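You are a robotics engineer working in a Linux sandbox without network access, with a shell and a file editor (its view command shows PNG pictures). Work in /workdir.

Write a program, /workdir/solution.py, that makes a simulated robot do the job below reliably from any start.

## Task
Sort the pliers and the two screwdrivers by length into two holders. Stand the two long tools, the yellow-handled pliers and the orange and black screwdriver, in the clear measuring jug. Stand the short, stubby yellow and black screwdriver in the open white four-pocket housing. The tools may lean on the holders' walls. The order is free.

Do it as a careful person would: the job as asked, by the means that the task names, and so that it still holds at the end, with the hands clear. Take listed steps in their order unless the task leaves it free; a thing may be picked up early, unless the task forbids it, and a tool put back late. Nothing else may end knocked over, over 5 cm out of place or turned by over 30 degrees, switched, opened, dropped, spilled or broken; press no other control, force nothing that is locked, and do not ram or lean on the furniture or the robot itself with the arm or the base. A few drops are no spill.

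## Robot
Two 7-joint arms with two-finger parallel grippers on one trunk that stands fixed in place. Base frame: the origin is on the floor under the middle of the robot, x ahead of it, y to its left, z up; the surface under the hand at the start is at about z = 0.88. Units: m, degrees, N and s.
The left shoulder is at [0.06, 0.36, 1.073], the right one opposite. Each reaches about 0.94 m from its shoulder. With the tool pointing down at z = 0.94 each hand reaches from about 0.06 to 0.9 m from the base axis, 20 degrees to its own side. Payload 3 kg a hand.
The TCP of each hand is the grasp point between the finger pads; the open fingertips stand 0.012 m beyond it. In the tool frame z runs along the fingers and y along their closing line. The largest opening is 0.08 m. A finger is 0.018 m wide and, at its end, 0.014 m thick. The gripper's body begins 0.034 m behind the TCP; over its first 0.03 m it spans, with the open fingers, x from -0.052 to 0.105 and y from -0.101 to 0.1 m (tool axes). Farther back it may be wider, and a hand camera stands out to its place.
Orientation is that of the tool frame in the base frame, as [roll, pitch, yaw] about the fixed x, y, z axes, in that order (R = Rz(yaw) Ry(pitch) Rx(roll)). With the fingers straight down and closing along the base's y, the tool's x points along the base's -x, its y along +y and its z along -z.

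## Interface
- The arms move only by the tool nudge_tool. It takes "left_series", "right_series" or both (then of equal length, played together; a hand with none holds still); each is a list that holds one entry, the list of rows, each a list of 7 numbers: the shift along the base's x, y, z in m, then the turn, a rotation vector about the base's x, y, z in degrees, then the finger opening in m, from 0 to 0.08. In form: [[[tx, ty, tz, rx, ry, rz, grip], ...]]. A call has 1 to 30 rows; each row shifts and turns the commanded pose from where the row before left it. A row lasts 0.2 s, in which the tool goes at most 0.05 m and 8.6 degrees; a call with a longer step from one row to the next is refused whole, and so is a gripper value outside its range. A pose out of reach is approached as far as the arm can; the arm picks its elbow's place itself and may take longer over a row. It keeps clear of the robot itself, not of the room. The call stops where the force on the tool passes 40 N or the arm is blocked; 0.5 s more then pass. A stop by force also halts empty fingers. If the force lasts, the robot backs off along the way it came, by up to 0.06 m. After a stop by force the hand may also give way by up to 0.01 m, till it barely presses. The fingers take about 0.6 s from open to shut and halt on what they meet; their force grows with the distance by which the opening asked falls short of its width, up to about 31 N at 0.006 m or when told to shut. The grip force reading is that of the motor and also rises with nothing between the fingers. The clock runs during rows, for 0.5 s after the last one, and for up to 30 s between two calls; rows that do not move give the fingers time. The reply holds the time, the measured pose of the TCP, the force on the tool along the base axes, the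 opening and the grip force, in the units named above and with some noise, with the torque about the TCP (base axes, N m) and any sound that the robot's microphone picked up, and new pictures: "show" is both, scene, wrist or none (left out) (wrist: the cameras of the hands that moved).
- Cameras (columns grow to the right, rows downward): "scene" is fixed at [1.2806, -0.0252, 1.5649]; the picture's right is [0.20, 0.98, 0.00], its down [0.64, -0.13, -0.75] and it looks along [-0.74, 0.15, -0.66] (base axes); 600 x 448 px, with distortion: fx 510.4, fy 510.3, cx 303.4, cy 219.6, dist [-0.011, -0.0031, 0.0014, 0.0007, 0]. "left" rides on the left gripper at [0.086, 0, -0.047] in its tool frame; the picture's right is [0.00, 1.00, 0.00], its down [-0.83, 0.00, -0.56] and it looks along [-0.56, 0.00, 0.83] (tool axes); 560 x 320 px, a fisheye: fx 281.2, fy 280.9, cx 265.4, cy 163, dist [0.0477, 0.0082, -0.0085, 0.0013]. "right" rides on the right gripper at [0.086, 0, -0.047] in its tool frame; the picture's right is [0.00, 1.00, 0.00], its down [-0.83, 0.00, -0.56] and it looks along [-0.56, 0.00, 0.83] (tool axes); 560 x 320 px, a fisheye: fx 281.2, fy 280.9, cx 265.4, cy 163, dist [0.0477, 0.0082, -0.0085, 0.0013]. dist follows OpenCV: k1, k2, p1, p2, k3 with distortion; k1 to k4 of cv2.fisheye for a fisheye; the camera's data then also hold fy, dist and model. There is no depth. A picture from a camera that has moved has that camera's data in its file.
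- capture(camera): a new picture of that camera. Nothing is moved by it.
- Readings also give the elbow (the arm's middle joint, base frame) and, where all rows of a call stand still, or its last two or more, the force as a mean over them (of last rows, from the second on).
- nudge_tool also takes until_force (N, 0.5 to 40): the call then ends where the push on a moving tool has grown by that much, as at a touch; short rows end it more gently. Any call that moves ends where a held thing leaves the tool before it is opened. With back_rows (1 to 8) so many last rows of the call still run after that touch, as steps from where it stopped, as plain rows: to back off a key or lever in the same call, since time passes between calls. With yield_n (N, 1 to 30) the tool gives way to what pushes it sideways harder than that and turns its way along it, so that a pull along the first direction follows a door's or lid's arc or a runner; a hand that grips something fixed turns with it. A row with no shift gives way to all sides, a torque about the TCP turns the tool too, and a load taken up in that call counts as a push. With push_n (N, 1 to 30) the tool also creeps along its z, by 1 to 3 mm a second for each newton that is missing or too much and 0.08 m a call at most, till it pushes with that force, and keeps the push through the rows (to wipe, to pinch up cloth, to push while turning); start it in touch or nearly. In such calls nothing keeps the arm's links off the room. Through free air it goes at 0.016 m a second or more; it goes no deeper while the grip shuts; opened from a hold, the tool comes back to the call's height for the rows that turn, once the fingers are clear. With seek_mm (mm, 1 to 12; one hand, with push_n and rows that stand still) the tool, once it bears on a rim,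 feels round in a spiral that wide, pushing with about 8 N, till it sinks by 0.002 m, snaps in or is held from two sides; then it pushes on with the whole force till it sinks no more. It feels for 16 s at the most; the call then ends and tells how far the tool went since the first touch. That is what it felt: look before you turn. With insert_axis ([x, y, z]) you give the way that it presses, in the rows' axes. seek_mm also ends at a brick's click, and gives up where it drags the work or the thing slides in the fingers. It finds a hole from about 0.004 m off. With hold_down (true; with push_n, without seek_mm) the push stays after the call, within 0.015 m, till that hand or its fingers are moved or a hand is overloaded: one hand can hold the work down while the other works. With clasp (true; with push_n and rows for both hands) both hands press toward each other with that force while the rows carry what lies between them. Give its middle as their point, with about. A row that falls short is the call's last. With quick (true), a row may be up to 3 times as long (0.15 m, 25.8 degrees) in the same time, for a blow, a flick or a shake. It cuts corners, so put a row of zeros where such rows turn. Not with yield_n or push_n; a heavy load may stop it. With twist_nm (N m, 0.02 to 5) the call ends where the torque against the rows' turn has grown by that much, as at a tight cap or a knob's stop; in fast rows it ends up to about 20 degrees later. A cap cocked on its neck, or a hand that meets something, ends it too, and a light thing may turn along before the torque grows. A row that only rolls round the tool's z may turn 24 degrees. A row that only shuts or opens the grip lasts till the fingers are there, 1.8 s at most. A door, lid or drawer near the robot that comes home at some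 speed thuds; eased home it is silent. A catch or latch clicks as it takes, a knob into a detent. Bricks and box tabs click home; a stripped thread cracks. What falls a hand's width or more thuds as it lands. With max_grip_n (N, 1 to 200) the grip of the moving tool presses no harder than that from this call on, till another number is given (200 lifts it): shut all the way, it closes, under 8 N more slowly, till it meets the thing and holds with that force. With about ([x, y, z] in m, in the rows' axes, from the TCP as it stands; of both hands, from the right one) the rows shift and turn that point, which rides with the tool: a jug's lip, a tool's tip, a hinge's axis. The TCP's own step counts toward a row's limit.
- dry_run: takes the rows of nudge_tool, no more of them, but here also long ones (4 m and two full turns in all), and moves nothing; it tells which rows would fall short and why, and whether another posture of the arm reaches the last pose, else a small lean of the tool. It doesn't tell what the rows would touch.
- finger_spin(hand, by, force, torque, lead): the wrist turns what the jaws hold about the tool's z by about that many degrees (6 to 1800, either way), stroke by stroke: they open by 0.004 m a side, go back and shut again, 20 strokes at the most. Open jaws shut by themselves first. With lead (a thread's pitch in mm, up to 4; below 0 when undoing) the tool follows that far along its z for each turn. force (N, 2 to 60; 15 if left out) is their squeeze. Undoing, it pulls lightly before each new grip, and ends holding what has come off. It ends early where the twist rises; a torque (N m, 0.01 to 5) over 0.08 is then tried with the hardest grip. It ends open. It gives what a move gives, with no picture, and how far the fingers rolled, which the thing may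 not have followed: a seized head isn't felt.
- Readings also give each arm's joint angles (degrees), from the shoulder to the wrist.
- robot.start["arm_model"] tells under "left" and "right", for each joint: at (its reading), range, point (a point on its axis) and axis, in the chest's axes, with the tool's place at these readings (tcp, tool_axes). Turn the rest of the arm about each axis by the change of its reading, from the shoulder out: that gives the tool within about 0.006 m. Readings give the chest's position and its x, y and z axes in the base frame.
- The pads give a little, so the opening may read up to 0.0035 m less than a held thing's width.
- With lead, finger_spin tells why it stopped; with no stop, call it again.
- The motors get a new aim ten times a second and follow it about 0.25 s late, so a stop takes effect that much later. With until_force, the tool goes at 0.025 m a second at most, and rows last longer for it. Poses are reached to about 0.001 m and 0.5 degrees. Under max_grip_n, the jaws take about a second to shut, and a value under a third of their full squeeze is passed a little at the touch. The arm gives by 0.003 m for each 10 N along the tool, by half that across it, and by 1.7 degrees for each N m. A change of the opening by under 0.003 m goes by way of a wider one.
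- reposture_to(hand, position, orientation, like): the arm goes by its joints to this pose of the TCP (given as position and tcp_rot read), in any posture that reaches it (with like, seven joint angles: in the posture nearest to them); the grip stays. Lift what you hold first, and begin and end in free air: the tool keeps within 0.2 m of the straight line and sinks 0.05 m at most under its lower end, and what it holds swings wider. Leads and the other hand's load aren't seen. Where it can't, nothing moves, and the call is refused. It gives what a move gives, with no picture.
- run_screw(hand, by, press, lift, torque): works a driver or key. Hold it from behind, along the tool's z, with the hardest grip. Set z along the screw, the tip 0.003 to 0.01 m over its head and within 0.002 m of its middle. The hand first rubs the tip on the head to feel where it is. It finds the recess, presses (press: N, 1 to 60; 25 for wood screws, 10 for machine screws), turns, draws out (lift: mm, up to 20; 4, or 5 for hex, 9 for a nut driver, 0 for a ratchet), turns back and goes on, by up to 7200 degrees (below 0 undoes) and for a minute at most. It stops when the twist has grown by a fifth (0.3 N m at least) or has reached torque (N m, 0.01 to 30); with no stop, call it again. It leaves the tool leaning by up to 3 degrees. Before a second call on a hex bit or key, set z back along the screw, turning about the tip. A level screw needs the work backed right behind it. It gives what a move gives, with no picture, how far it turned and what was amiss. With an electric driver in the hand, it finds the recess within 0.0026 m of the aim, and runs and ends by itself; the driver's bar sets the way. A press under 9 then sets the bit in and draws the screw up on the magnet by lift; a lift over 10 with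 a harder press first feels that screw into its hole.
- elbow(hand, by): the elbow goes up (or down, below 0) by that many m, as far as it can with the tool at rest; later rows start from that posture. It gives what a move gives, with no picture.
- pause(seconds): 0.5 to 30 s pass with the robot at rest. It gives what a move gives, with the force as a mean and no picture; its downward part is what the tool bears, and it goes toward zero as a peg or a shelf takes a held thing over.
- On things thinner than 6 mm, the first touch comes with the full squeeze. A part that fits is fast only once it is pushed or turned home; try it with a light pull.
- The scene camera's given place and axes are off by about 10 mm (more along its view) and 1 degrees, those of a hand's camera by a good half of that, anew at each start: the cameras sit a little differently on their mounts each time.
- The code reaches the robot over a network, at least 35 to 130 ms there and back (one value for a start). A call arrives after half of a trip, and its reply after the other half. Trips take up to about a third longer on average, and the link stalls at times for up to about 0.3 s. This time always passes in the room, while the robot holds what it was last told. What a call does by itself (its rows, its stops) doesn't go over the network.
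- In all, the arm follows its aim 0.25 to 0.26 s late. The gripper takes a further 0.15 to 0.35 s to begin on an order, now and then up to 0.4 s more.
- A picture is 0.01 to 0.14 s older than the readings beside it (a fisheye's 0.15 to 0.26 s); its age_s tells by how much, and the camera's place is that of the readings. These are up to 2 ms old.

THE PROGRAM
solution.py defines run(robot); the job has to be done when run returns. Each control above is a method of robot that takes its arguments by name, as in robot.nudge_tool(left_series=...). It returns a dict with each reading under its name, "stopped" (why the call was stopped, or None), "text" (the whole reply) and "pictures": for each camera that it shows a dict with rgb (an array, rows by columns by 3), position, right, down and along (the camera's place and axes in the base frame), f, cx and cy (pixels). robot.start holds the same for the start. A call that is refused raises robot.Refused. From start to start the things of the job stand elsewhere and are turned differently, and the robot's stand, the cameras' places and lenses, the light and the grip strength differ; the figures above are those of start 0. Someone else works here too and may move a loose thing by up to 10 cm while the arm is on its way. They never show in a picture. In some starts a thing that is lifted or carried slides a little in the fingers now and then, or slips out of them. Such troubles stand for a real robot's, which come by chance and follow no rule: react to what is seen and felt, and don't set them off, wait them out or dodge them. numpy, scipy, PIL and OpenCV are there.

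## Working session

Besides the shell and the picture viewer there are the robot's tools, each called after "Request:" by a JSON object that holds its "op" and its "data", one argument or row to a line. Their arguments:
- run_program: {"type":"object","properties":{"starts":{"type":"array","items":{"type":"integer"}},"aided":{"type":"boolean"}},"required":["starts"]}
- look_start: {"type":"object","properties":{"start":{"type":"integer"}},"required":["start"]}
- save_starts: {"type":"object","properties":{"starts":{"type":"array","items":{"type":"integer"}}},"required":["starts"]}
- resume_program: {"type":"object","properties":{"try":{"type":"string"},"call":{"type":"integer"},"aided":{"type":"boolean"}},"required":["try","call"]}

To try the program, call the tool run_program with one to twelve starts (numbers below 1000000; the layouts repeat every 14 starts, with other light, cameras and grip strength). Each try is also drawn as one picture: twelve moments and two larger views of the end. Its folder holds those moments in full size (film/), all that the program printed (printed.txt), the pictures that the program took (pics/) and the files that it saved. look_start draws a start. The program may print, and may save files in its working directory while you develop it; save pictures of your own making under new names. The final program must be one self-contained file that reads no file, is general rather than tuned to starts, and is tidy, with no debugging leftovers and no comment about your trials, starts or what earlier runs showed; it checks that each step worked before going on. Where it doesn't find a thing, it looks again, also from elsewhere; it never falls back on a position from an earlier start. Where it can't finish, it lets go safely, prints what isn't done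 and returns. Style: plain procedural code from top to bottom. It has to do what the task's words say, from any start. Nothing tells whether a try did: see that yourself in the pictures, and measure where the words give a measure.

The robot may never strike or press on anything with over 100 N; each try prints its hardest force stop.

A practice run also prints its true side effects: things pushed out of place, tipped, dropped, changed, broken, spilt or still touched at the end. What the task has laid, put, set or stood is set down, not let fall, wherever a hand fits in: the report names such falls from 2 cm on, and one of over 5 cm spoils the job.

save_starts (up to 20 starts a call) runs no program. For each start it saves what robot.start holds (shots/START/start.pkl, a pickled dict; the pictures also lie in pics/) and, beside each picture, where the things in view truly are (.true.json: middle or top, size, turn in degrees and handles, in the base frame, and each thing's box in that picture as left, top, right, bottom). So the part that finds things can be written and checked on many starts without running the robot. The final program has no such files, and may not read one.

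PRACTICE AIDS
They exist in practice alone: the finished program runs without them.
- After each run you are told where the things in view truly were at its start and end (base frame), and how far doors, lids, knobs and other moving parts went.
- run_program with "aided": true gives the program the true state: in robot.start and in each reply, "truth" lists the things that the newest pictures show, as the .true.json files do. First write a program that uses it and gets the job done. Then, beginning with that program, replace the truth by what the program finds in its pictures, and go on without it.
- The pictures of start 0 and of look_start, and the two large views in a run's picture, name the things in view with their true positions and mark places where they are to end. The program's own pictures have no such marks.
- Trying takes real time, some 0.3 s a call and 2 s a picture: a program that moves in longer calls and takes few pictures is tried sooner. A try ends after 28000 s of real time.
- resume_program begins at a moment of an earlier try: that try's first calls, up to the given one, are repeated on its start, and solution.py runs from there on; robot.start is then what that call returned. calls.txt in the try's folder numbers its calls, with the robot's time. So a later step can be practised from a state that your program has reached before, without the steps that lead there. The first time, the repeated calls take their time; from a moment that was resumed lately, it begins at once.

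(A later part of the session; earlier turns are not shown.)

View /workdir/dev/m0.png

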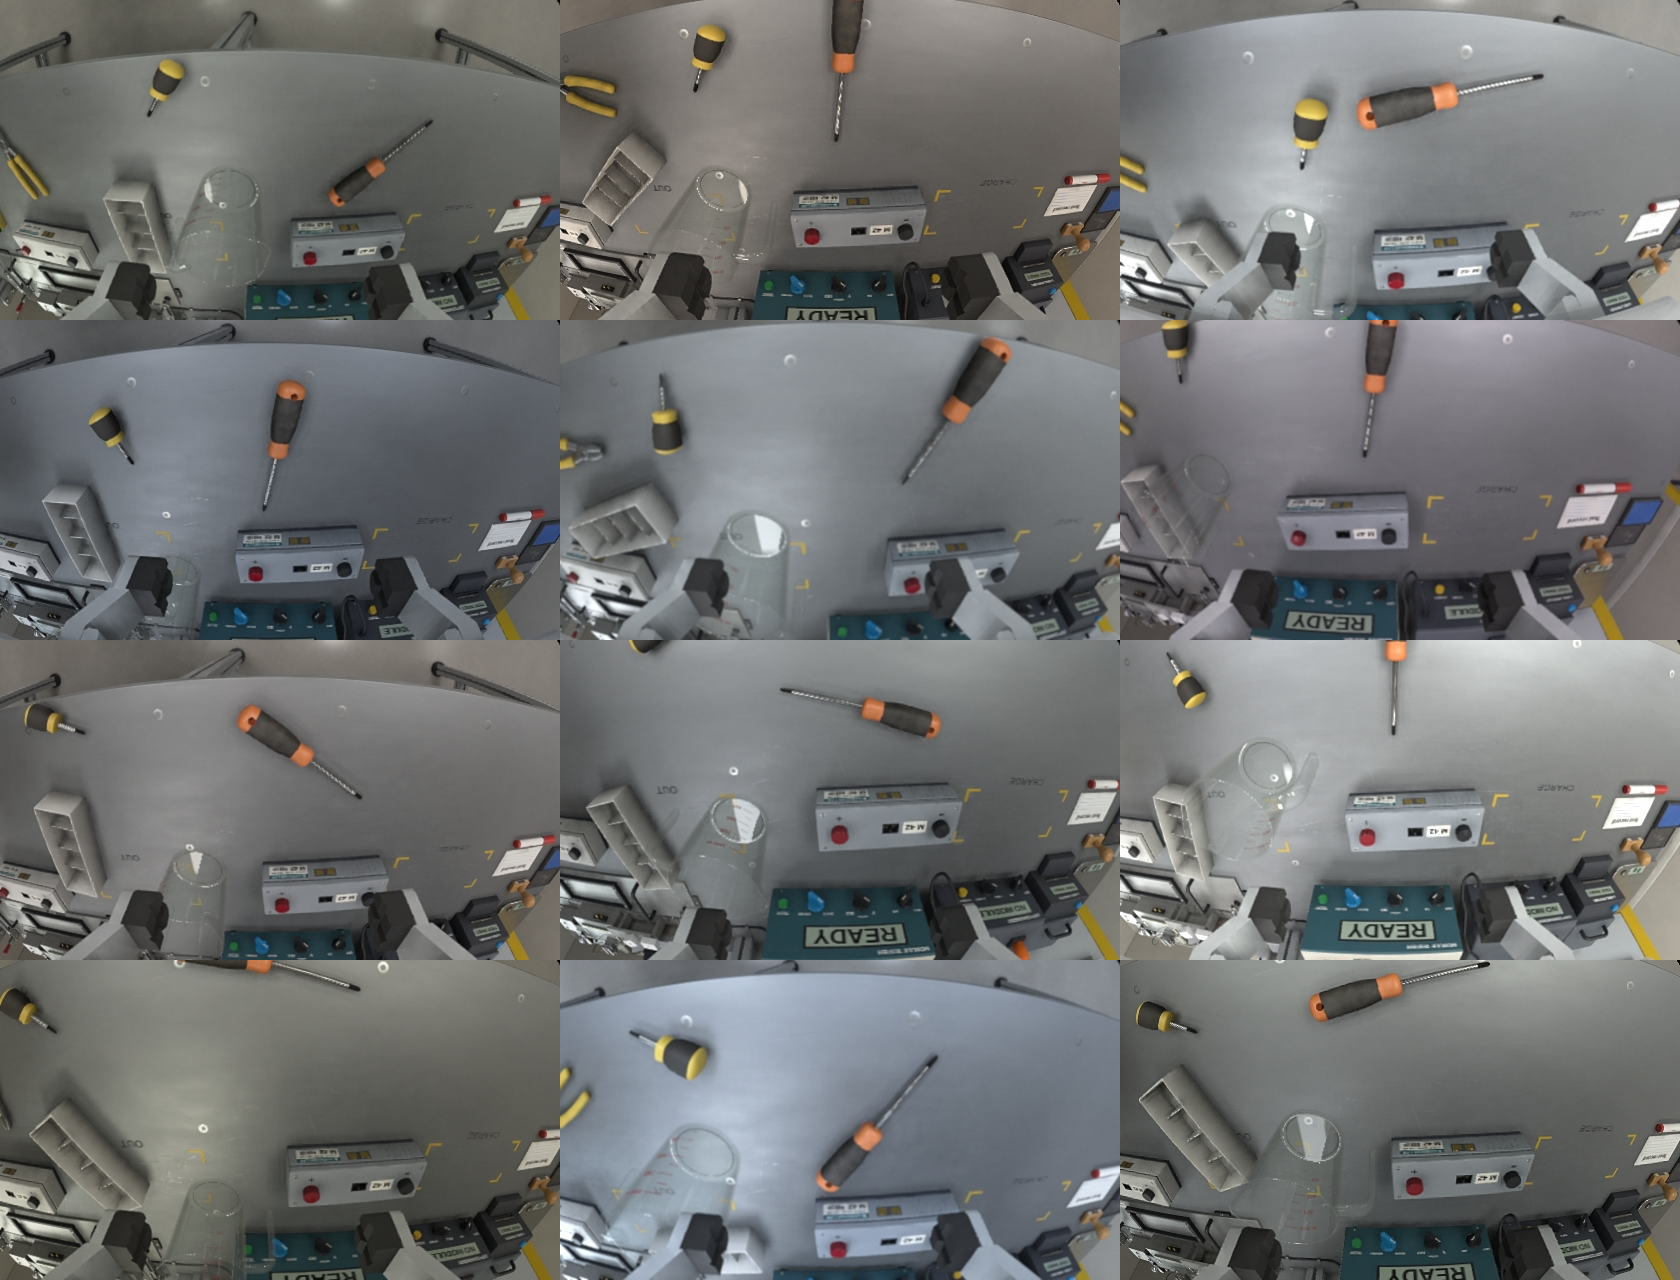

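View /workdir/dev/m1.png

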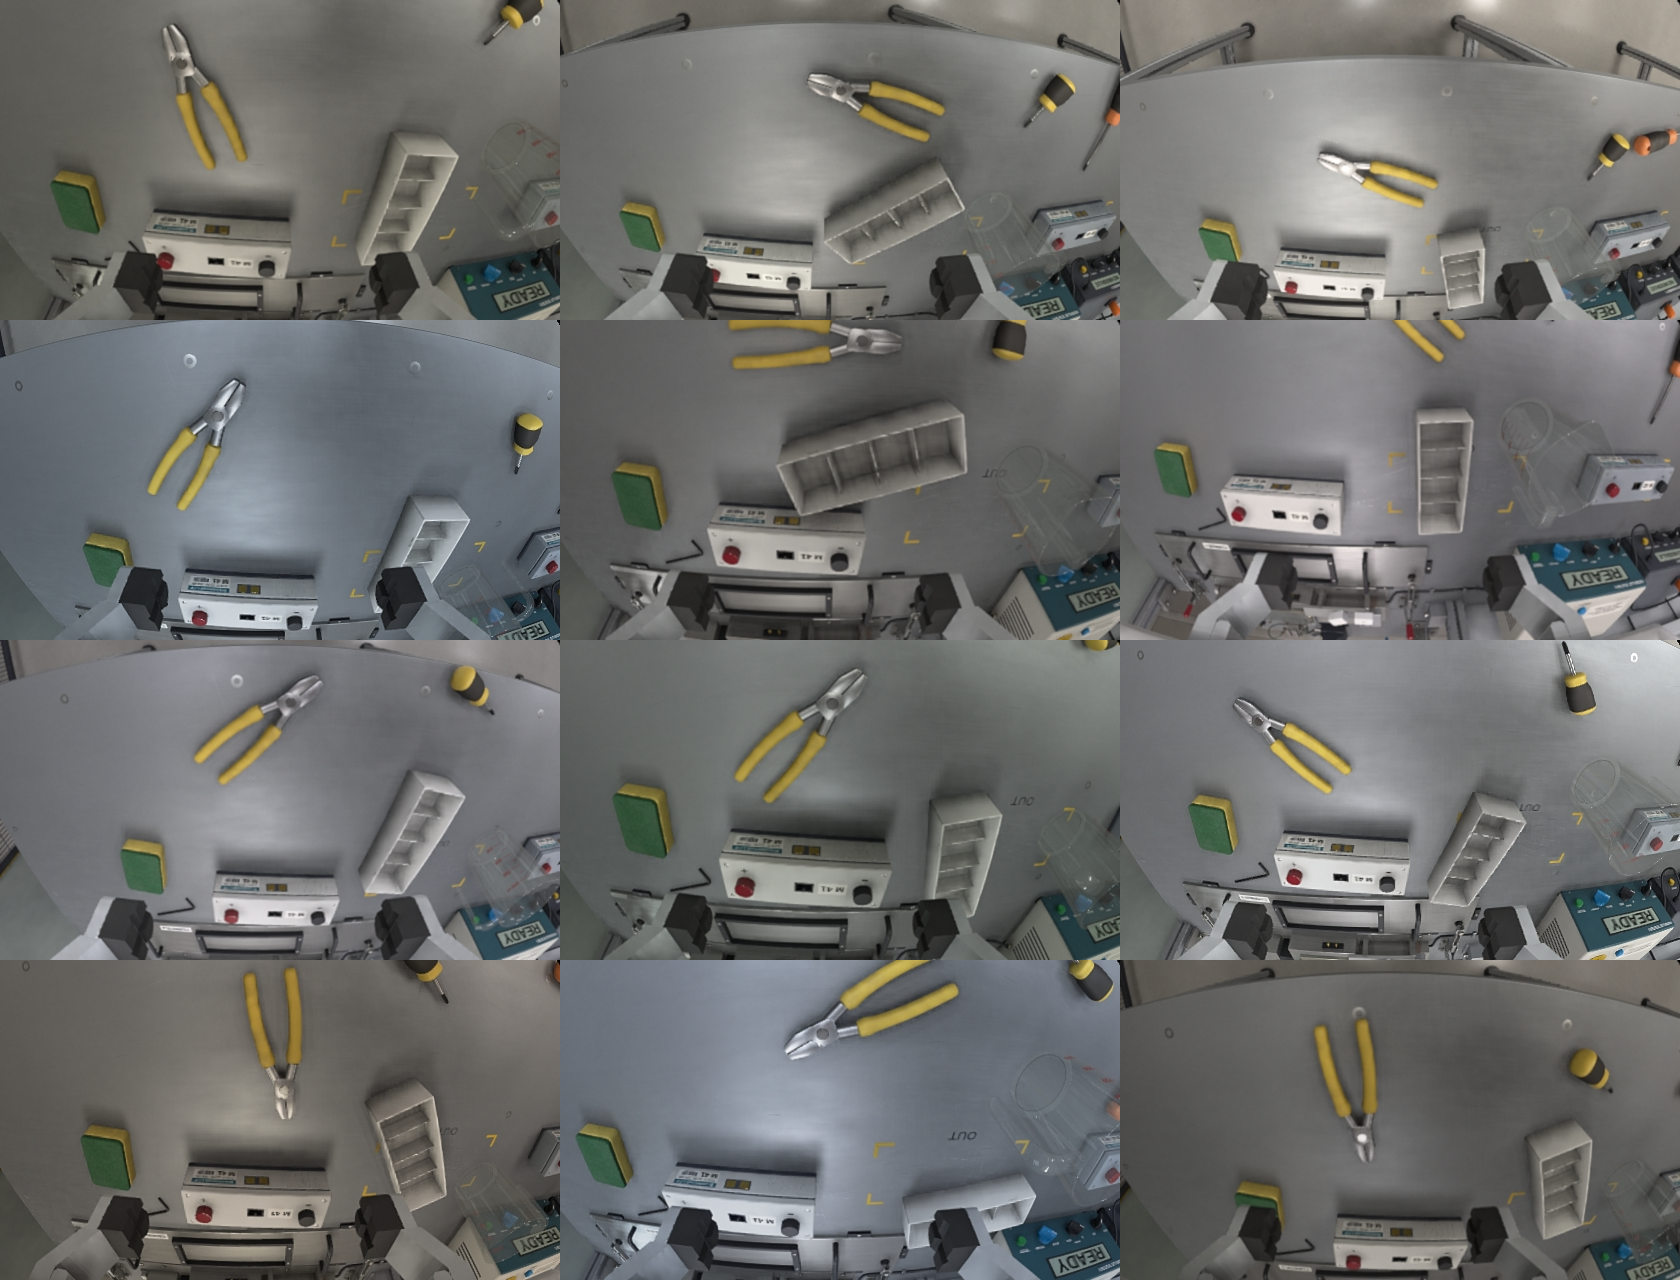

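```bash
cd /workdir; python3 - <<'E'
import pickle,numpy as np,cv2
from scipy.spatial.transform import Rotation as Ro
np.set_printoptions(precision=4,suppress=True)
for s in range(0,20,1):
    st=pickle.load(open(f'shots/{s}/start.pkl','rb'))
    for h in ['left']:
        R=Ro.from_euler('xyz',st[h+'_tcp_rot'],degrees=True).as_matrix();p=np.array(st[h+'_position'])
        c=st['pictures'][h]
        print(s,h,R.T@(c['position']-p),R.T@c['along'],R.T@c['right'],c['f'],c['cx'],c['cy'],c['rgb'].shape,st['pictures']['scene']['f'])
a=cv2.imread('shots/4/pics/000_scene.png')[0:150,50:200]
b=cv2.imread('shots/10/pics/000_scene.png')[0:150,130:280]
c=cv2.imread('shots/13/pics/000_scene.png')
d=cv2.imread('shots/12/pics/000_scene.png')
cv2.imwrite('dev/m0.png',np.vstack([np.hstack([cv2.resize(x,(600,600),interpolation=cv2.INTER_CUBIC) for x in (a,b)]),np.hstack([c,d])]))
E
```

```text
0 left [ 0.0862  0.0002 -0.0467] [-0.5625 -0.0001  0.8267] [-0.0004  1.     -0.0002] 281.2 265.4 163.0 (320, 560, 3) 510.4
1 left [ 0.0862  0.0002 -0.0471] [-0.5624  0.0009  0.8269] [ 0.      1.     -0.0011] 281.2 265.4 163.0 (320, 560, 3) 478.5
2 left [ 0.085   0.     -0.0469] [-0.5624 -0.0014  0.8269] [-0.0019  1.      0.0004] 281.2 265.4 163.0 (320, 560, 3) 417.0
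3 left [ 0.0852 -0.0001 -0.0469] [-0.5626 -0.0002  0.8268] [-0.001   1.     -0.0004] 281.2 265.4 163.0 (320, 560, 3) 597.5
4 left [ 0.0863 -0.0005 -0.0469] [-0.5624 -0.0001  0.8268] [0.0003 1.     0.0003] 281.2 265.4 163.0 (320, 560, 3) 551.9
5 left [ 0.0858 -0.0003 -0.047 ] [-0.5637 -0.0005  0.826 ] [-0.0002  1.      0.0004] 281.2 265.4 163.0 (320, 560, 3) 422.0
6 left [ 0.0863 -0.0004 -0.0473] [-0.5628  0.0016  0.8266] [-0.0002  1.     -0.0021] 281.2 265.4 163.0 (320, 560, 3) 597.5
7 left [ 0.085   0.0001 -0.0472] [-0.5633  0.0012  0.8263] [0.0026 1.     0.0002] 281.2 265.4 163.0 (320, 560, 3) 452.9
8 left [ 0.0837 -0.0003 -0.0453] [-0.5626  0.0001  0.8268] [0.0012 1.     0.0007] 281.2 265.4 163.0 (320, 560, 3) 479.0
9 left [ 0.0864  0.0001 -0.0472] [-0.5625  0.0003  0.8268] [0.0006 1.     0.0002] 281.2 265.4 163.0 (320, 560, 3) 455.9
10 left [ 0.0868 -0.0001 -0.0466] [-0.5613 -0.0008  0.8276] [0.0005 1.     0.0014] 281.2 265.4 163.0 (320, 560, 3) 562.5
11 left [ 0.0852  0.0008 -0.0469] [-0.5626  0.0014  0.8268] [ 0.0009  1.     -0.0011] 281.2 265.4 163.0 (320, 560, 3) 416.2
12 left [ 0.0863  0.0003 -0.0471] [-0.5623  0.0004  0.827 ] [0.0005 1.     0.    ] 281.2 265.4 163.0 (320, 560, 3) 597.5
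13 left [ 0.0868 -0.0001 -0.0469] [-0.5624  0.0007  0.827 ] [ 0.0005  1.     -0.0005] 281.2 265.4 163.0 (320, 560, 3) 451.8
14 left [ 0.0865  0.0002 -0.0471] [-0.5619  0.0004  0.8273] [0.0009 1.     0.0001] 281.2 265.4 163.0 (320, 560, 3) 541.2
15 left [ 0.0853  0.0007 -0.0472] [-0.5614  0.0004  0.8275] [0.0012 1.     0.0004] 281.2 265.4 163.0 (320, 560, 3) 498.8
16 left [ 0.0866  0.0002 -0.0468] [-0.5623 -0.0016  0.8269] [-0.0005  1.      0.0015] 281.2 265.4 163.0 (320, 560, 3) 432.4
17 left [ 0.0852 -0.0007 -0.0469] [-0.5632 -0.0008  0.8263] [-0.0002  1.      0.0008] 281.2 265.4 163.0 (320, 560, 3) 597.5
18 left [ 0.0867  0.0001 -0.0469] [-0.5639 -0.0002  0.8258] [0.     1.     0.0003] 281.2 265.4 163.0 (320, 560, 3) 560.8
19 left [ 0.0855 -0.001  -0.0469] [-0.5619  0.0022  0.8271] [ 0.0003  1.     -0.0024] 281.2 265.4 163.0 (320, 560, 3) 535.1
```

View /workdir/dev/m0.png

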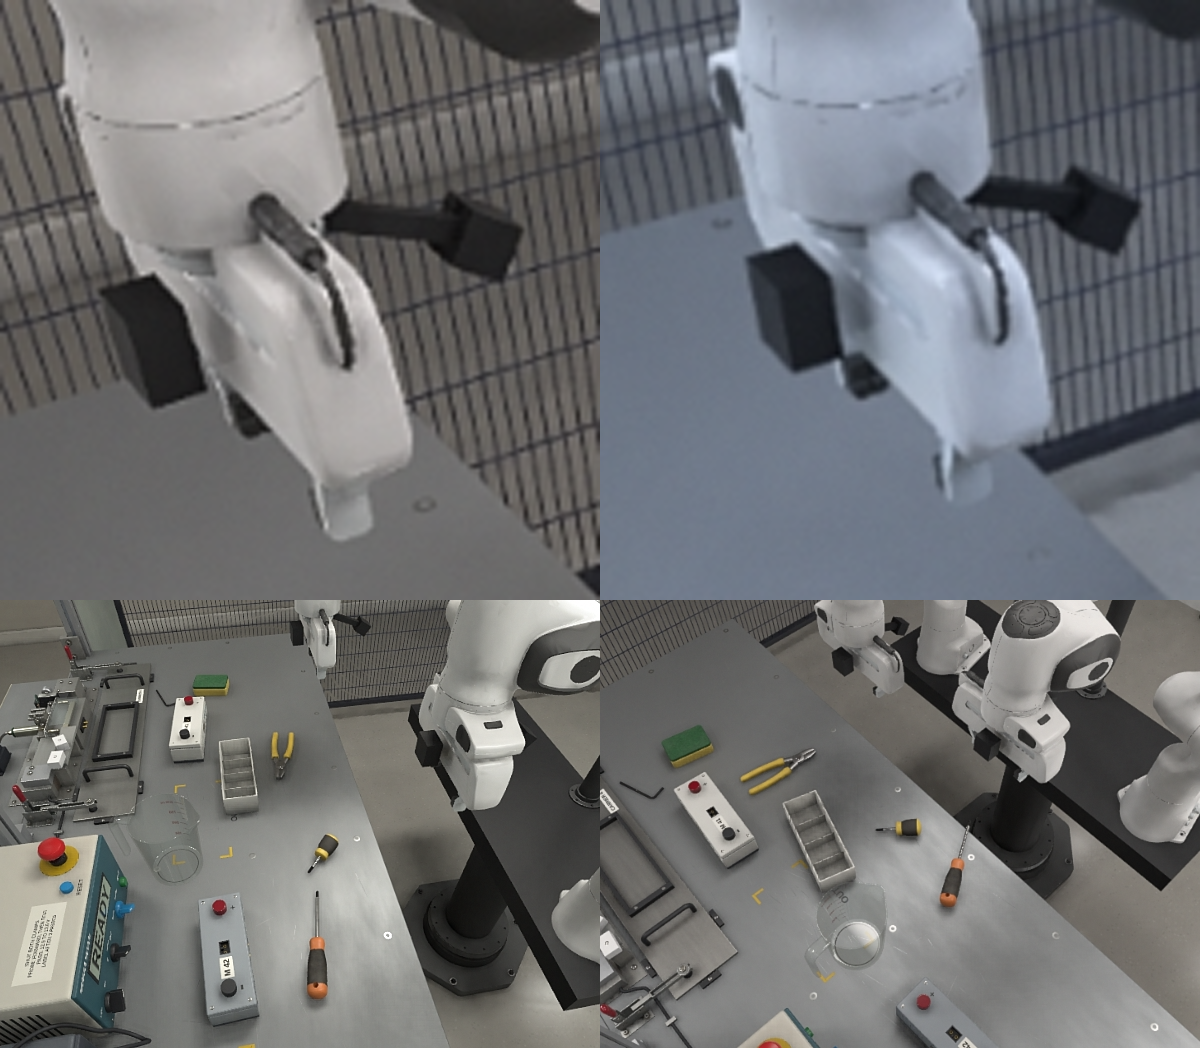

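```bash
cd /workdir; cat > dev/base.py <<'E'
import pickle, time
import numpy as np, cv2
from scipy.spatial.transform import Rotation as Rot
np.set_printoptions(precision=4, suppress=True, linewidth=150)
DOWN = np.diag([-1., 1., -1.])
def rot(axis, deg): return Rot.from_rotvec(np.radians(deg) * np.asarray(axis, float)).as_matrix()
X, Y, Z = np.eye(3)
S = {}
LOG = []
def pose(h):
    return np.array(S['r'][h + '_position']), Rot.from_euler('xyz', S['r'][h + '_tcp_rot'], degrees=True).as_matrix()
def note(r):
    S['r'] = {**S.get('r', {}), **r}
    return r
def rows_to(p0, R0, p1, R1, g, step=0.04, turn=8.0):
    rv = Rot.from_matrix(R1 @ R0.T).as_rotvec(degrees=True)
    n = int(max(1, np.ceil(np.linalg.norm(p1 - p0) / step), np.ceil(np.linalg.norm(rv) / turn)))
    return [[*((p1 - p0) / n).tolist(), *(rv / n).tolist(), g]] * n
def move(robot, h, p, R, g, step=0.04, turn=8.0, **kw):
    p0, R0 = pose(h)
    rows = rows_to(p0, R0, np.array(p, float), R, g, step, turn)
    for i in range(0, len(rows), 30):
        r = note(robot.nudge_tool(**{h + '_series': [rows[i:i + 30]]}, **kw))
        if r['stopped']:
            print('STOP', r['stopped']); break
    p1, R1 = pose(h)
    print(h, 'at', p1, 'err', p1 - p, round(float(np.degrees(Rot.from_matrix(R1 @ R.T).magnitude())), 2), r.get(h + '_joint angles'), 'F', r.get(h + '_ft_force'), r.get(h + '_moment'), 'w', r.get(h + '_grip_width'), r.get(h + '_finger_force'), 't', r['time_s'])
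    return r
def snap(robot, cam, tag=''):
    r = robot.capture(camera=cam)
    LOG.append(dict(tag=tag, cam=cam, pic=r['pictures'][cam], state={k: v for k, v in S['r'].items() if k not in ('pictures', 'text', 'truth', 'arm_model')}, truth=r.get('truth')))
    return r
def dump():
    pickle.dump(LOG, open('log.pkl', 'wb'))
def truth(r, name):
    T = r['truth']
    if isinstance(T, dict): T = T['things']
    for t in T:
        if t['name'] == name: return t
E
cat > dev/e1.py <<'E'
def run(robot):
    note(robot.start)
    print(type(robot.start.get('truth')), str(robot.start.get('truth'))[:300])
    r = move(robot, 'right', [0.55, -0.12, 1.15], DOWN, 0.08)
    print(r['text']); print(r.keys())
    # left camera looks at the right hand from the side
    R = rot(X, -56) @ rot(Z, -90) @ DOWN
    r = robot.dry_run(left_series=[rows_to(*pose('left'), np.array([0.55, 0.12, 1.17]), R, 0.08)])
    print(r['text'], r.keys())
    move(robot, 'left', [0.55, 0.12, 1.17], R, 0.08)
    r = snap(robot, 'left', 'side'); print(r['text'], r.keys())
    move(robot, 'right', [0.55, -0.12, 1.15], rot(Z, 90) @ DOWN, 0.08)
    snap(robot, 'left', 'side2')
    move(robot, 'right', [0.55, -0.12, 1.15], rot(Z, 90) @ DOWN, 0.0)
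    snap(robot, 'left', 'side3'); snap(robot, 'right', 'shut')
    move(robot, 'right', [0.5, -0.35, 1.2], DOWN, 0.08)
    snap(robot, 'right', 'open')
    jug = np.array(truth(robot.start, 'jug')['top'])
    for tilt, off, hgt in [(0, -0.12, 0.25), (20, -0.03, 0.25), (34, 0.03, 0.26), (34, 0.03, 0.32)]:
        move(robot, 'left', jug + [off, 0, hgt], rot(Y, tilt) @ DOWN, 0.08)
        snap(robot, 'left', 'jug')
    hs = np.array(truth(robot.start, 'housing')['top'])
    move(robot, 'left', hs + [-0.03, 0, 0.26], rot(Y, 20) @ DOWN, 0.08)
    snap(robot, 'left', 'housing')
    for h, n in [('left', 'stubby screwdriver'), ('left', 'cross screwdriver'), ('right', 'pliers')]:
        c = np.array(truth(robot.start, n)['centre'])
        move(robot, h, c + [0.04, 0, 0.25], rot(Y, 34) @ DOWN, 0.08)
        move(robot, h, c + [0.04, 0, 0.12], rot(Y, 34) @ DOWN, 0.08)
        snap(robot, h, n)
        move(robot, h, c + [0.04, 0, 0.25], rot(Y, 34) @ DOWN, 0.08)
    snap(robot, 'scene')
    dump()
E
cat dev/base.py dev/e1.py > solution.py
```

```text
(no output)
```

Request:
{"op": "run_program", "data": {
  "starts": [1],
  "aided": true
}}

```text
start 1: the program ran to its end; ended at 35 s after 34 calls; force stops 0; side effects: none; picture: runs/002_start1/film.png
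truly, at the start (base frame, m): pliers middle [0.565, -0.123, 0.888], turned -110.0 degrees; jug top [0.77, 0.1, 0.884], turned 90.0 degrees; cross screwdriver middle [0.575, 0.291, 0.895], turned -3.0 degrees; stubby screwdriver middle [0.556, 0.12, 0.896], turned -29.0 degrees; housing top [0.742, -0.088, 0.884], turned 127.0 degrees; knurled terminal nut middle [0.804, 0.25, 0.946], turned -87.0 degrees; module housing middle [0.742, -0.088, 0.905], turned 127.0 degrees; knurled terminal nut middle [0.796, 0.39, 0.946], turned -87.0 degrees; measuring jug middle [0.77, 0.115, 0.952], turned 90.0 degrees; battery module middle [0.8, 0.32, 0.913], turned -87.0 degrees; knurled terminal nut middle [0.865, -0.24, 0.946], turned -94.0 degrees; battery module middle [0.86, -0.31, 0.913], turned -94.0 degrees; knurled terminal nut middle [0.855, -0.38, 0.946], turned -94.0 degrees
truly, at the end (base frame, m): pliers middle [0.565, -0.123, 0.888], turned -110.0 degrees; jug top [0.77, 0.1, 0.884], turned 90.0 degrees; cross screwdriver middle [0.575, 0.291, 0.895], turned -3.0 degrees; stubby screwdriver middle [0.556, 0.12, 0.896], turned -29.0 degrees; housing top [0.742, -0.088, 0.884], turned 127.0 degrees; knurled terminal nut middle [0.804, 0.25, 0.946], turned -87.0 degrees; module housing middle [0.742, -0.088, 0.905], turned 127.0 degrees; knurled terminal nut middle [0.796, 0.39, 0.946], turned -87.0 degrees; battery module middle [0.8, 0.32, 0.913], turned -87.0 degrees; measuring jug middle [0.77, 0.115, 0.952], turned 90.0 degrees; knurled terminal nut middle [0.865, -0.24, 0.946], turned -94.0 degrees; battery module middle [0.86, -0.31, 0.913], turned -94.0 degrees; knurled terminal nut middle [0.855, -0.38, 0.946], turned -94.0 degrees; test range dial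 middle [0.97, 0.295, 0.93], turned to 0.0 degrees (shut 0.0, open 90.0); probe switch middle [0.97, 0.215, 0.93], turned to 0.0 degrees (shut 0.0, open 90.0); tester power switch middle [0.97, 0.375, 0.93], turned to 90.0 degrees (shut 0.0, open 90.0)
truly, parts that move: test button slides from 0 (shut) to 3 (open) mm: -0 at the start, -0 to -0 on the way, -0 at the end; probe switch turns from 0 (shut) to 90 (open) degrees: 0 at the start, 0 to 0 on the way, 0 at the end; reset button slides from 0 (shut) to 3 (open) mm: -0 at the start, -0 to -0 on the way, -0 at the end; test range dial turns from 0 (shut) to 90 (open) degrees: 0 at the start, 0 to 0 on the way, 0 at the end; emergency stop button slides from 0 (shut) to 8 (open) mm: 0 at the start, 0 to 0 on the way, 0 at the end; tester power switch turns from 0 (shut) to 90 (open) degrees: 90 at the start, 90 to 90 on the way, 90 at the end; charge start button slides from 0 (shut) to 3 (open) mm: -0 at the start, -0 to -0 on the way, -0 at the end
491  1.1992] err [-0.0011  0.0009 -0.0008] 0.49 [0.1, -22.2, 1.1, 123.1, 0.6, 78.8, 1.1] F [0.4, 0.9, -0.7] [0.0, 0.01, -0.04] w 0.0796 0.0 t 12.3
left at [0.647  0.0998 1.1354] err [-0.003  -0.0002  0.0014] 0.32 [25.3, 15.0, -1.7, 89.2, 0.4, 75.7, 24.0] F [-1.2, 0.2, 0.1] [0.02, -0.05, -0.03] w 0.0799 0.0 t 15.7
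left at [0.7127 0.1    1.1324] err [-0.0273  0.     -0.0016] 6.3 [20.3, 50.0, -0.8, 31.2, 5.8, 111.6, 21.3] F [-1.3, 0.1, -1.0] [0.01, 0.06, 0.01] w 0.0799 0.1 t 17.3
left at [0.7122 0.1001 1.1329] err [-0.0878  0.0001 -0.0111] 20.3 [20.3, 50.0, -0.8, 31.1, 5.8, 111.6, 21.3] F [0.5, 0.5, 0.8] [0.0, 0.03, -0.01] w 0.0799 0.0 t 18.3
left at [0.7122 0.1001 1.1329] err [-0.0878  0.0001 -0.0711] 20.3 [20.3, 50.0, -0.8, 31.1, 5.8, 111.6, 21.3] F [0.1, -0.4, -0.2] [-0.01, 0.02, -0.02] w 0.0799 0.1 t 19.2
left at [0.7111 0.0984 1.1327] err [-0.0009  0.1864 -0.0113] 6.2 [20.5, 49.5, -0.8, 32.0, 5.8, 111.3, 21.5] F [0.2, 0.2, -0.6] [-0.02, 0.01, -0.02] w 0.0799 0.0 t 20.2
left at [0.5956 0.1196 1.148 ] err [-0.0004 -0.0004  0.002 ] 0.36 [18.7, 30.4, 1.4, 62.8, 11.6, 118.6, 22.4] F [0.6, -0.1, -0.5] [-0.04, -0.02, -0.02] w 0.0799 0.1 t 21.6
left at [0.5976 0.119  1.015 ] err [ 0.0016 -0.001  -0.001 ] 0.22 [19.0, 31.4, 1.3, 80.5, 10.8, 100.4, 19.2] F [-0.1, -0.5, -0.2] [-0.02, 0.02, -0.01] w 0.0799 0.0 t 23.2
left at [0.5939 0.1212 1.1466] err [-0.0021  0.0012  0.0006] 0.14 [18.2, 29.7, 1.9, 64.1, 11.5, 118.0, 22.8] F [0.0, 0.3, 0.1] [0.01, 0.0, 0.01] w 0.0799 0.1 t 24.8
left at [0.6164 0.2881 1.1451] err [ 0.0014 -0.0029  0.0001] 0.2 [7.8, 26.0, -2.8, 69.6, 4.7, 118.3, 5.9] F [0.4, -0.7, 0.2] [0.04, -0.01, -0.05] w 0.0799 0.0 t 26.4
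left at [0.6141 0.293  1.0162] err [-0.0009  0.002   0.0012] 0.22 [7.8, 26.9, -2.7, 87.1, 4.1, 100.1, 4.6] F [1.8, -0.6, 0.9] [0.01, -0.07, 0.01] w 0.0799 0.0 t 27.9
left at [0.6157 0.2919 1.1426] err [ 0.0007  0.0009 -0.0024] 0.5 [7.5, 25.4, -2.4, 70.8, 4.0, 117.4, 5.3] F [0.1, 1.0, -0.4] [0.0, 0.03, 0.01] w 0.0799 0.1 t 29.5
right at [ 0.6048 -0.1226  1.1406] err [-0.0002  0.0004  0.0026] 0.53 [11.6, 33.0, 11.8, 60.4, 7.1, 118.5, 25.5] F [0.0, 0.0, 0.6] [0.02, -0.08, 0.0] w 0.0796 0.0 t 31.6
right at [ 0.6048 -0.1249  1.0071] err [-0.0002 -0.0019 -0.0009] 0.42 [11.0, 33.2, 11.0, 79.5, 6.5, 99.7, 21.3] F [0.4, 1.0, -0.6] [0.0, 0.02, 0.01] w 0.0796 0.0 t 33.0
right at [ 0.6047 -0.1227  1.1357] err [-0.0003  0.0003 -0.0023] 0.35 [11.5, 32.4, 11.7, 62.0, 7.3, 117.4, 24.4] F [0.8, -0.9, -0.4] [-0.01, -0.02, 0.0] w 0.0796 0.1 t 34.6
```

```bash
cd /workdir; ls runs/002_start1 runs/002_start1/pics | head -40; head -c 3800 runs/002_start1/printed.txt; cat runs/002_start1/calls.txt | head -8 | cut -c1-250
cat > dev/mont.py <<'E'
import pickle,sys,cv2,numpy as np
def mont(ims,cols,out='/workdir/dev/m0.png',rgb=True):
    h=max(i.shape[0] for i in ims);w=max(i.shape[1] for i in ims)
    M=np.zeros((h*((len(ims)+cols-1)//cols),w*cols,3),np.uint8)
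    for k,i in enumerate(ims):
        if i.ndim==2: i=np.dstack([i]*3)
        M[k//cols*h:k//cols*h+i.shape[0],k%cols*w:k%cols*w+i.shape[1]]=i
    cv2.imwrite(out,M[:,:,::-1] if rgb else M)
if __name__=='__main__':
    L=pickle.load(open(sys.argv[1]+'/log.pkl','rb'))
    idx=[int(a) for a in sys.argv[3:]] or range(len(L))
    ims=[]
    for k in idx:
        im=np.ascontiguousarray(L[k]['pic']['rgb']).copy()
        cv2.putText(im,f"{k} {L[k]['tag']}",(4,14),0,0.5,(0,255,255),1);ims.append(im)
    mont(ims,int(sys.argv[2]))
E
python3 dev/mont.py runs/002_start1 3 0 1 2 3 4 5 6 7 9 10 11 12
```

```text
runs/002_start1:
calls.txt
film
film.png
log.pkl
pics
printed.txt
solution.py

runs/002_start1/pics:
000_left.json
000_left.png
000_right.json
000_right.png
000_scene.json
000_scene.png
004_left.json
004_left.png
007_left.json
007_left.png
009_left.json
009_left.png
010_right.json
010_right.png
012_right.json
012_right.png
015_left.json
015_left.png
017_left.json
017_left.png
019_left.json
019_left.png
021_left.json
021_left.png
023_left.json
023_left.png
027_left.json
027_left.png
032_left.json
032_left.png
<class 'list'> [{'name': 'pliers', 'centre': [0.565, -0.123, 0.888], 'size': [0.173, 0.04, 0.016], 'yaw': -110.0, 'tilt': 1, 'foot_top_z': [0.878, 0.897], 'handles': [[0.585, -0.088, 0.887]]}, {'name': 'jug', 'top': [0.77, 0.1, 0.884], 'size': [0.072, 0.072], 'yaw': 90.0}, {'name': 'cross screwdriver', 'centre': [
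right at [ 0.549  -0.119   1.1505] err [-0.001   0.001   0.0005] 0.2 [16.6, -2.9, 9.5, 110.1, 0.4, 72.9, 26.0] F [0.0, -0.8, -0.5] [0.05, -0.01, -0.01] w 0.08 0.0 t 1.0
time_s: 1.0
left_position: [0.558, 0.2729, 1.1829]
left_tcp_rot: [180.0, 0.0, 180.0]
left_ft_force: [0.2, -0.4, 0.6]
left_moment: [0.04, -0.03, 0.0]
left_grip_width: 0.0799
left_finger_force: 0.0
left_joint angles: [4.3, -10.3, 5.1, 113.7, 0.9, 76.6, 9.1]
left_elbow: [0.0834, 0.3494, 1.3989]
right_position: [0.549, -0.119, 1.1505]
right_tcp_rot: [-179.8, 0.0, -180.0]
right_ft_force: [0.0, -0.8, -0.5]
right_moment: [0.05, -0.01, -0.01]
right_grip_width: 0.08
right_finger_force: 0.0
right_joint angles: [16.6, -2.9, 9.5, 110.1, 0.4, 72.9, 26.0]
right_elbow: [0.1183, -0.3302, 1.3937]
right joints allow a turn about the tool's z of: [90.0, -230.0]
chest position: [-0.0001, -0.0003, 1.0732]
chest axes: [[1.0, 0.0, 0.0001], [0.0, 1.0, 0.0003], [-0.0001, -0.0003, 1.0]]
dict_keys(['stopped', 'text', 'time_s', 'left_position', 'left_tcp_rot', 'left_ft_force', 'left_moment', 'left_grip_width', 'left_finger_force', 'left_joint angles', 'left_elbow', 'right_position', 'right_tcp_rot', 'right_ft_force', 'right_moment', 'right_grip_width', 'right_finger_force', 'right_joint angles', 'right_elbow', "right joints allow a turn about the tool's z of", 'chest position', 'chest axes', 'truth', 'pictures'])
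every row is in reach dict_keys(['stopped', 'text', 'every row is in reach', 'truth', 'pictures'])
left at [0.5513 0.1198 1.1702] err [ 0.0013 -0.0002  0.0002] 0.4 [25.9, -9.0, -13.6, 124.5, 60.3, 65.5, -105.9] F [0.0, 0.3, 0.6] [0.02, -0.03, 0.04] w 0.0799 0.1 t 4.3
taken dict_keys(['stopped', 'text', 'taken', 'truth', 'pictures'])
right at [ 0.5517 -0.1212  1.1502] err [ 0.0017 -0.0012  0.0002] 0.3 [17.9, -2.6, 7.9, 109.8, 0.4, 73.0, -64.6] F [-0.4, 0.2, 0.3] [0.02, -0.04, 0.04] w 0.08 0.1 t 7.5
right at [ 0.5499 -0.1204  1.1492] err [-0.0001 -0.0004 -0.0008] 0.36 [18.0, -3.1, 8.0, 110.6, 0.2, 72.3, -64.1] F [0.0, -0.8, -0.4] [0.0, -0.03, 0.04] w 0.0001 24.9 t 9.0
right at [ 0.4989 -0.3491  1.1992] err [-0.0011  0.0009 -0.0008] 0.49 [0.1, -22.2, 1.1, 123.1, 0.6, 78.8, 1.1] F [0.4, 0.9, -0.7] [0.0, 0.01, -0.04] w 0.0796 0.0 t 12.3
left at [0.647  0.0998 1.1354] err [-0.003  -0.0002  0.0014] 0.32 [25.3, 15.0, -1.7, 89.2, 0.4, 75.7, 24.0] F [-1.2, 0.2, 0.1] [0.02, -0.05, -0.03] w 0.0799 0.0 t 15.7
left at [0.7127 0.1    1.1324] err [-0.0273  0.     -0.0016] 6.3 [20.3, 50.0, -0.8, 31.2, 5.8, 111.6, 21.3] F [-1.3, 0.1, -1.0] [0.01, 0.06, 0.01] w 0.0799 0.1 t 17.3
left at [0.7122 0.1001 1.1329] err [-0.0878  0.0001 -0.0111] 20.3 [20.3, 50.0, -0.8, 31.1, 5.8, 111.6, 21.3] F [0.5, 0.5, 0.8] [0.0, 0.03, -0.01] w 0.0799 0.0 t 18.3
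left at [0.7122 0.1001 1.1329] err [-0.0878  0.0001 -0.0711] 20.3 [20.3, 50.0, -0.8, 31.1, 5.8, 111.6, 21.3] F [0.1, -0.4, -0.2] [-0.01, 0.02, -0.02] w 0.0799 0.1 t 19.2
left at [0.7111 0.0984 1.1327] err [-0.0009  0.1864 -0.0113] 6.2 [20.5, 49.5, -0.8, 32.0, 5.8, 111.3, 21.5] F [0.2, 0.2, -0.6] [-0.02, 0.01, -0.02] w 0.0799 0.0 t 20.2
left at [0.5956 0.1196 1.148 ] err [-0.0004 -0.0004  0.002 ] 0.36 [18.7, 30.4, 1.4, 62.8, 11.6, 118.6, 22.4] F [0.6, -0.1, -0.5] [-0.04, -0.02, -0.02] w 0.0799 0.1 t 21.6
left at [0.5976 0.119  1.015 ] err [ 0.0016 -0.001  -0.001 ] 0.22 [19.0, 31.4, 1.3, 80.5, 10.8, 100.4, 19.2] F [-0.1, -0.5, -0.2] [-0.02, 0.02, -0.01] w 0.0799 0.0 t 23.2
left at [0.5939 0.1212 1.1466] err [-0.0021  0.0012  0.0006] 0.14 [18.2, 29.7, 1.9, 61 1.0 s nudge_tool
2 1.1 s dry_run
3 4.3 s nudge_tool
4 4.4 s capture
5 7.5 s nudge_tool
6 7.6 s capture
7 9.0 s nudge_tool
8 9.1 s capture
```

View /workdir/dev/m0.png

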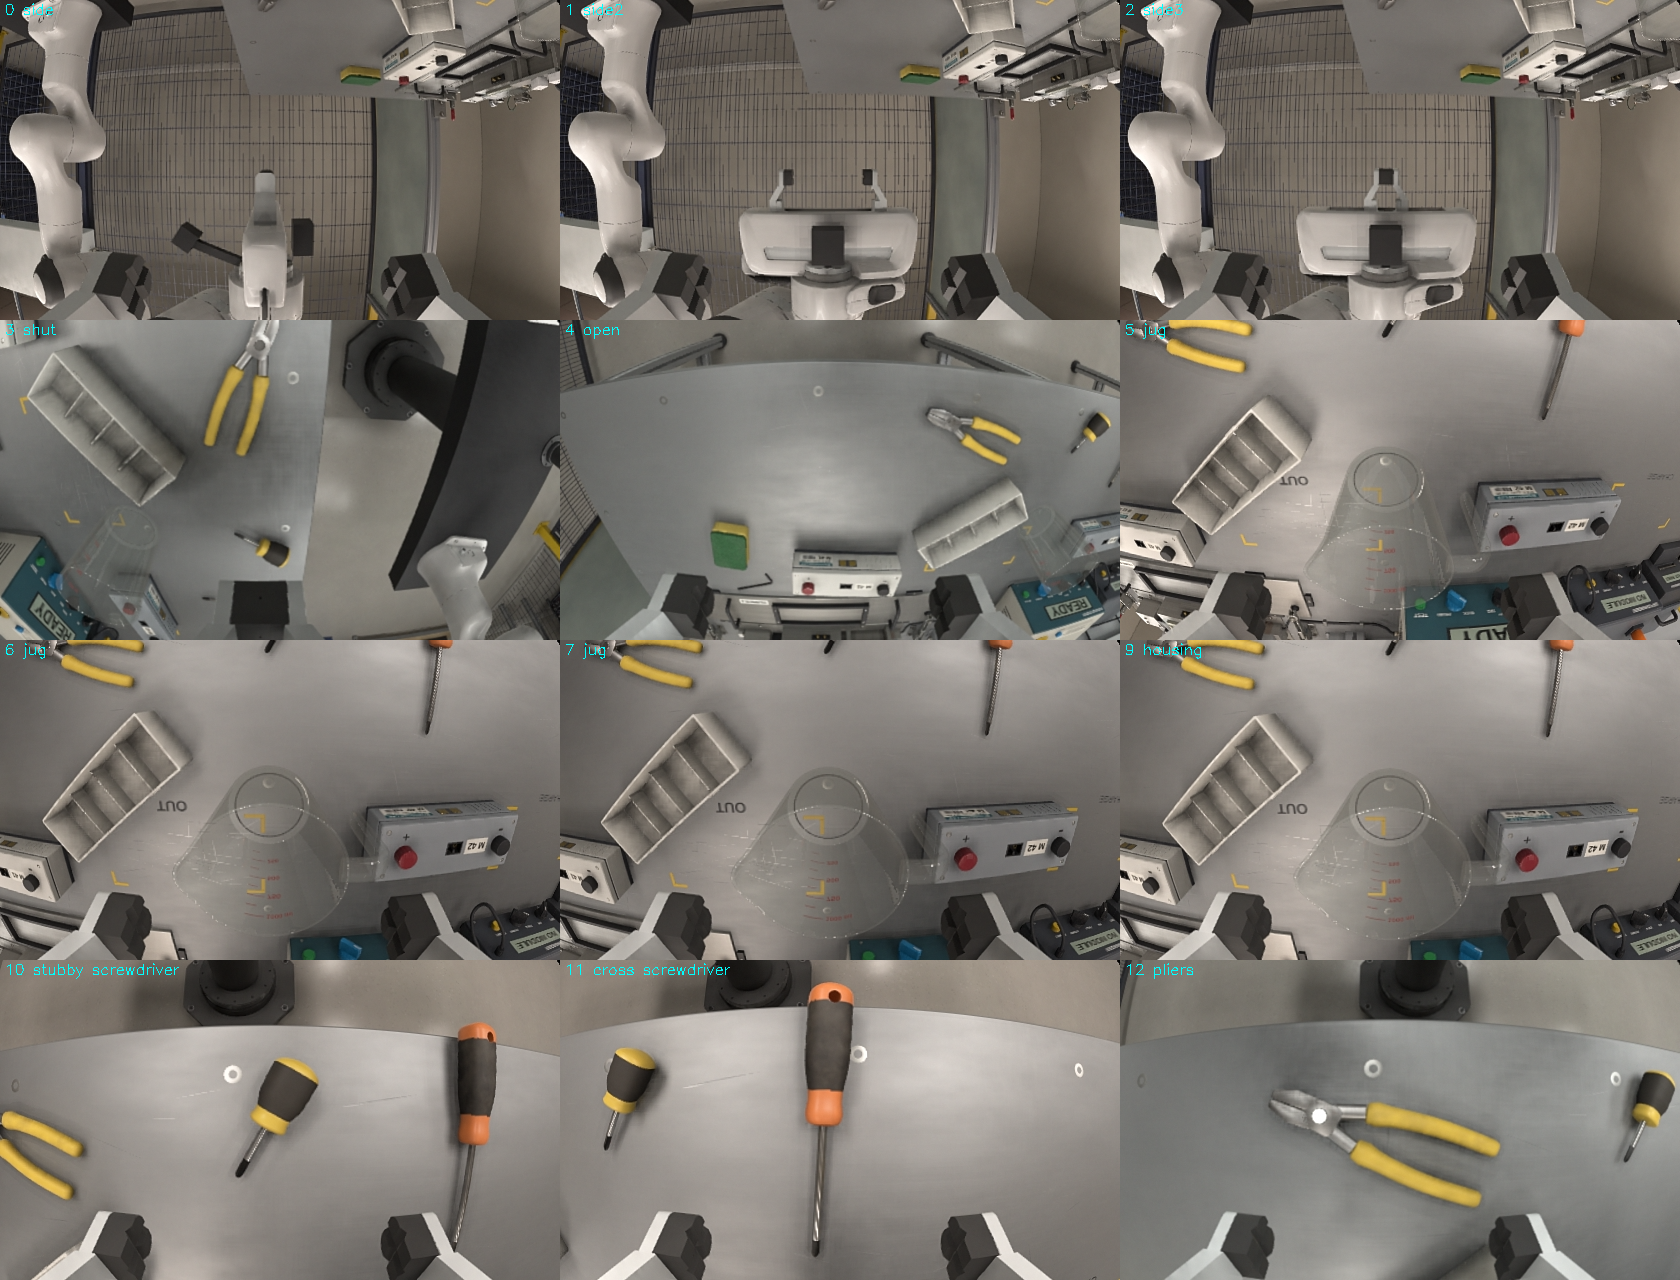

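```bash
cd /workdir; cat > dev/cam.py <<'E'
import numpy as np, cv2
def project(c, P):
    Q = (np.asarray(P, float) - c['position']) @ np.array([c['right'], c['down'], c['along']]).T
    k = c['dist']
    if c['model'] == 'fisheye':
        r = np.hypot(Q[..., 0], Q[..., 1]) + 1e-12
        t = np.arctan2(r, Q[..., 2]); t2 = t * t
        s = t * (1 + t2 * (k[0] + t2 * (k[1] + t2 * (k[2] + t2 * k[3])))) / r
        u, v = Q[..., 0] * s, Q[..., 1] * s
    else:
        x, y = Q[..., 0] / Q[..., 2], Q[..., 1] / Q[..., 2]
        r2 = x * x + y * y
        s = 1 + r2 * (k[0] + r2 * (k[1] + r2 * k[4]))
        u = x * s + 2 * k[2] * x * y + k[3] * (r2 + 2 * x * x)
        v = y * s + k[2] * (r2 + 2 * y * y) + 2 * k[3] * x * y
    return np.stack([u * c['f'] + c['cx'], v * c['fy'] + c['cy']], -1)
def plane_view(c, o, ex, ey, nx, ny, res):
    g = np.asarray(o) + (np.arange(nx)[None, :, None] - nx / 2) * res * np.asarray(ex, float) + (np.arange(ny)[:, None, None] - ny / 2) * res * np.asarray(ey, float)
    uv = project(c, g).astype(np.float32)
    return cv2.remap(c['rgb'], uv[..., 0], uv[..., 1], cv2.INTER_CUBIC)
def grid(im, step):
    im = im.copy(); h, w = im.shape[:2]; o = im.copy()
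    for k in range(-40, 41):
        col = (255, 0, 0) if k == 0 else (0, 255, 255) if k % 5 == 0 else (0, 150, 0)
        cv2.line(o, (w // 2 + k * step, 0), (w // 2 + k * step, h), col); cv2.line(o, (0, h // 2 + k * step), (w, h // 2 + k * step), col)
    return cv2.addWeighted(im, 0.7, o, 0.3, 0)
E
cd dev; python3 - <<'E'
import pickle,numpy as np
from cam import *; from mont import mont
L=pickle.load(open('../runs/002_start1/log.pkl','rb'))
a=plane_view(L[0]['pic'],[0.549,-0.119,1.1505+0.05],[-1,0,0],[0,0,-1],800,560,1/3000)
b=plane_view(L[1]['pic'],[0.5517,-0.1212,1.1502+0.05],[-1,0,0],[0,0,-1],800,560,1/3000)
def ax(y): return np.array([np.cos(np.radians(y)),np.sin(np.radians(y)),0]),np.array([np.sin(np.radians(y)),-np.cos(np.radians(y)),0])
c=plane_view(L[10]['pic'],[0.556,0.12,0.896],*ax(-29),800,280,1/3000)
d=plane_view(L[11]['pic'],[0.575,0.291,0.895],*ax(-3),800,280,1/3000)
e=plane_view(L[12]['pic'],[0.565,-0.123,0.888],*ax(-110),800,560,1/3000)
mont([grid(a,30),grid(b,30),np.vstack([grid(c,30),grid(d,30)]),grid(e,30)],2)
E
```

```text
(no output)
```

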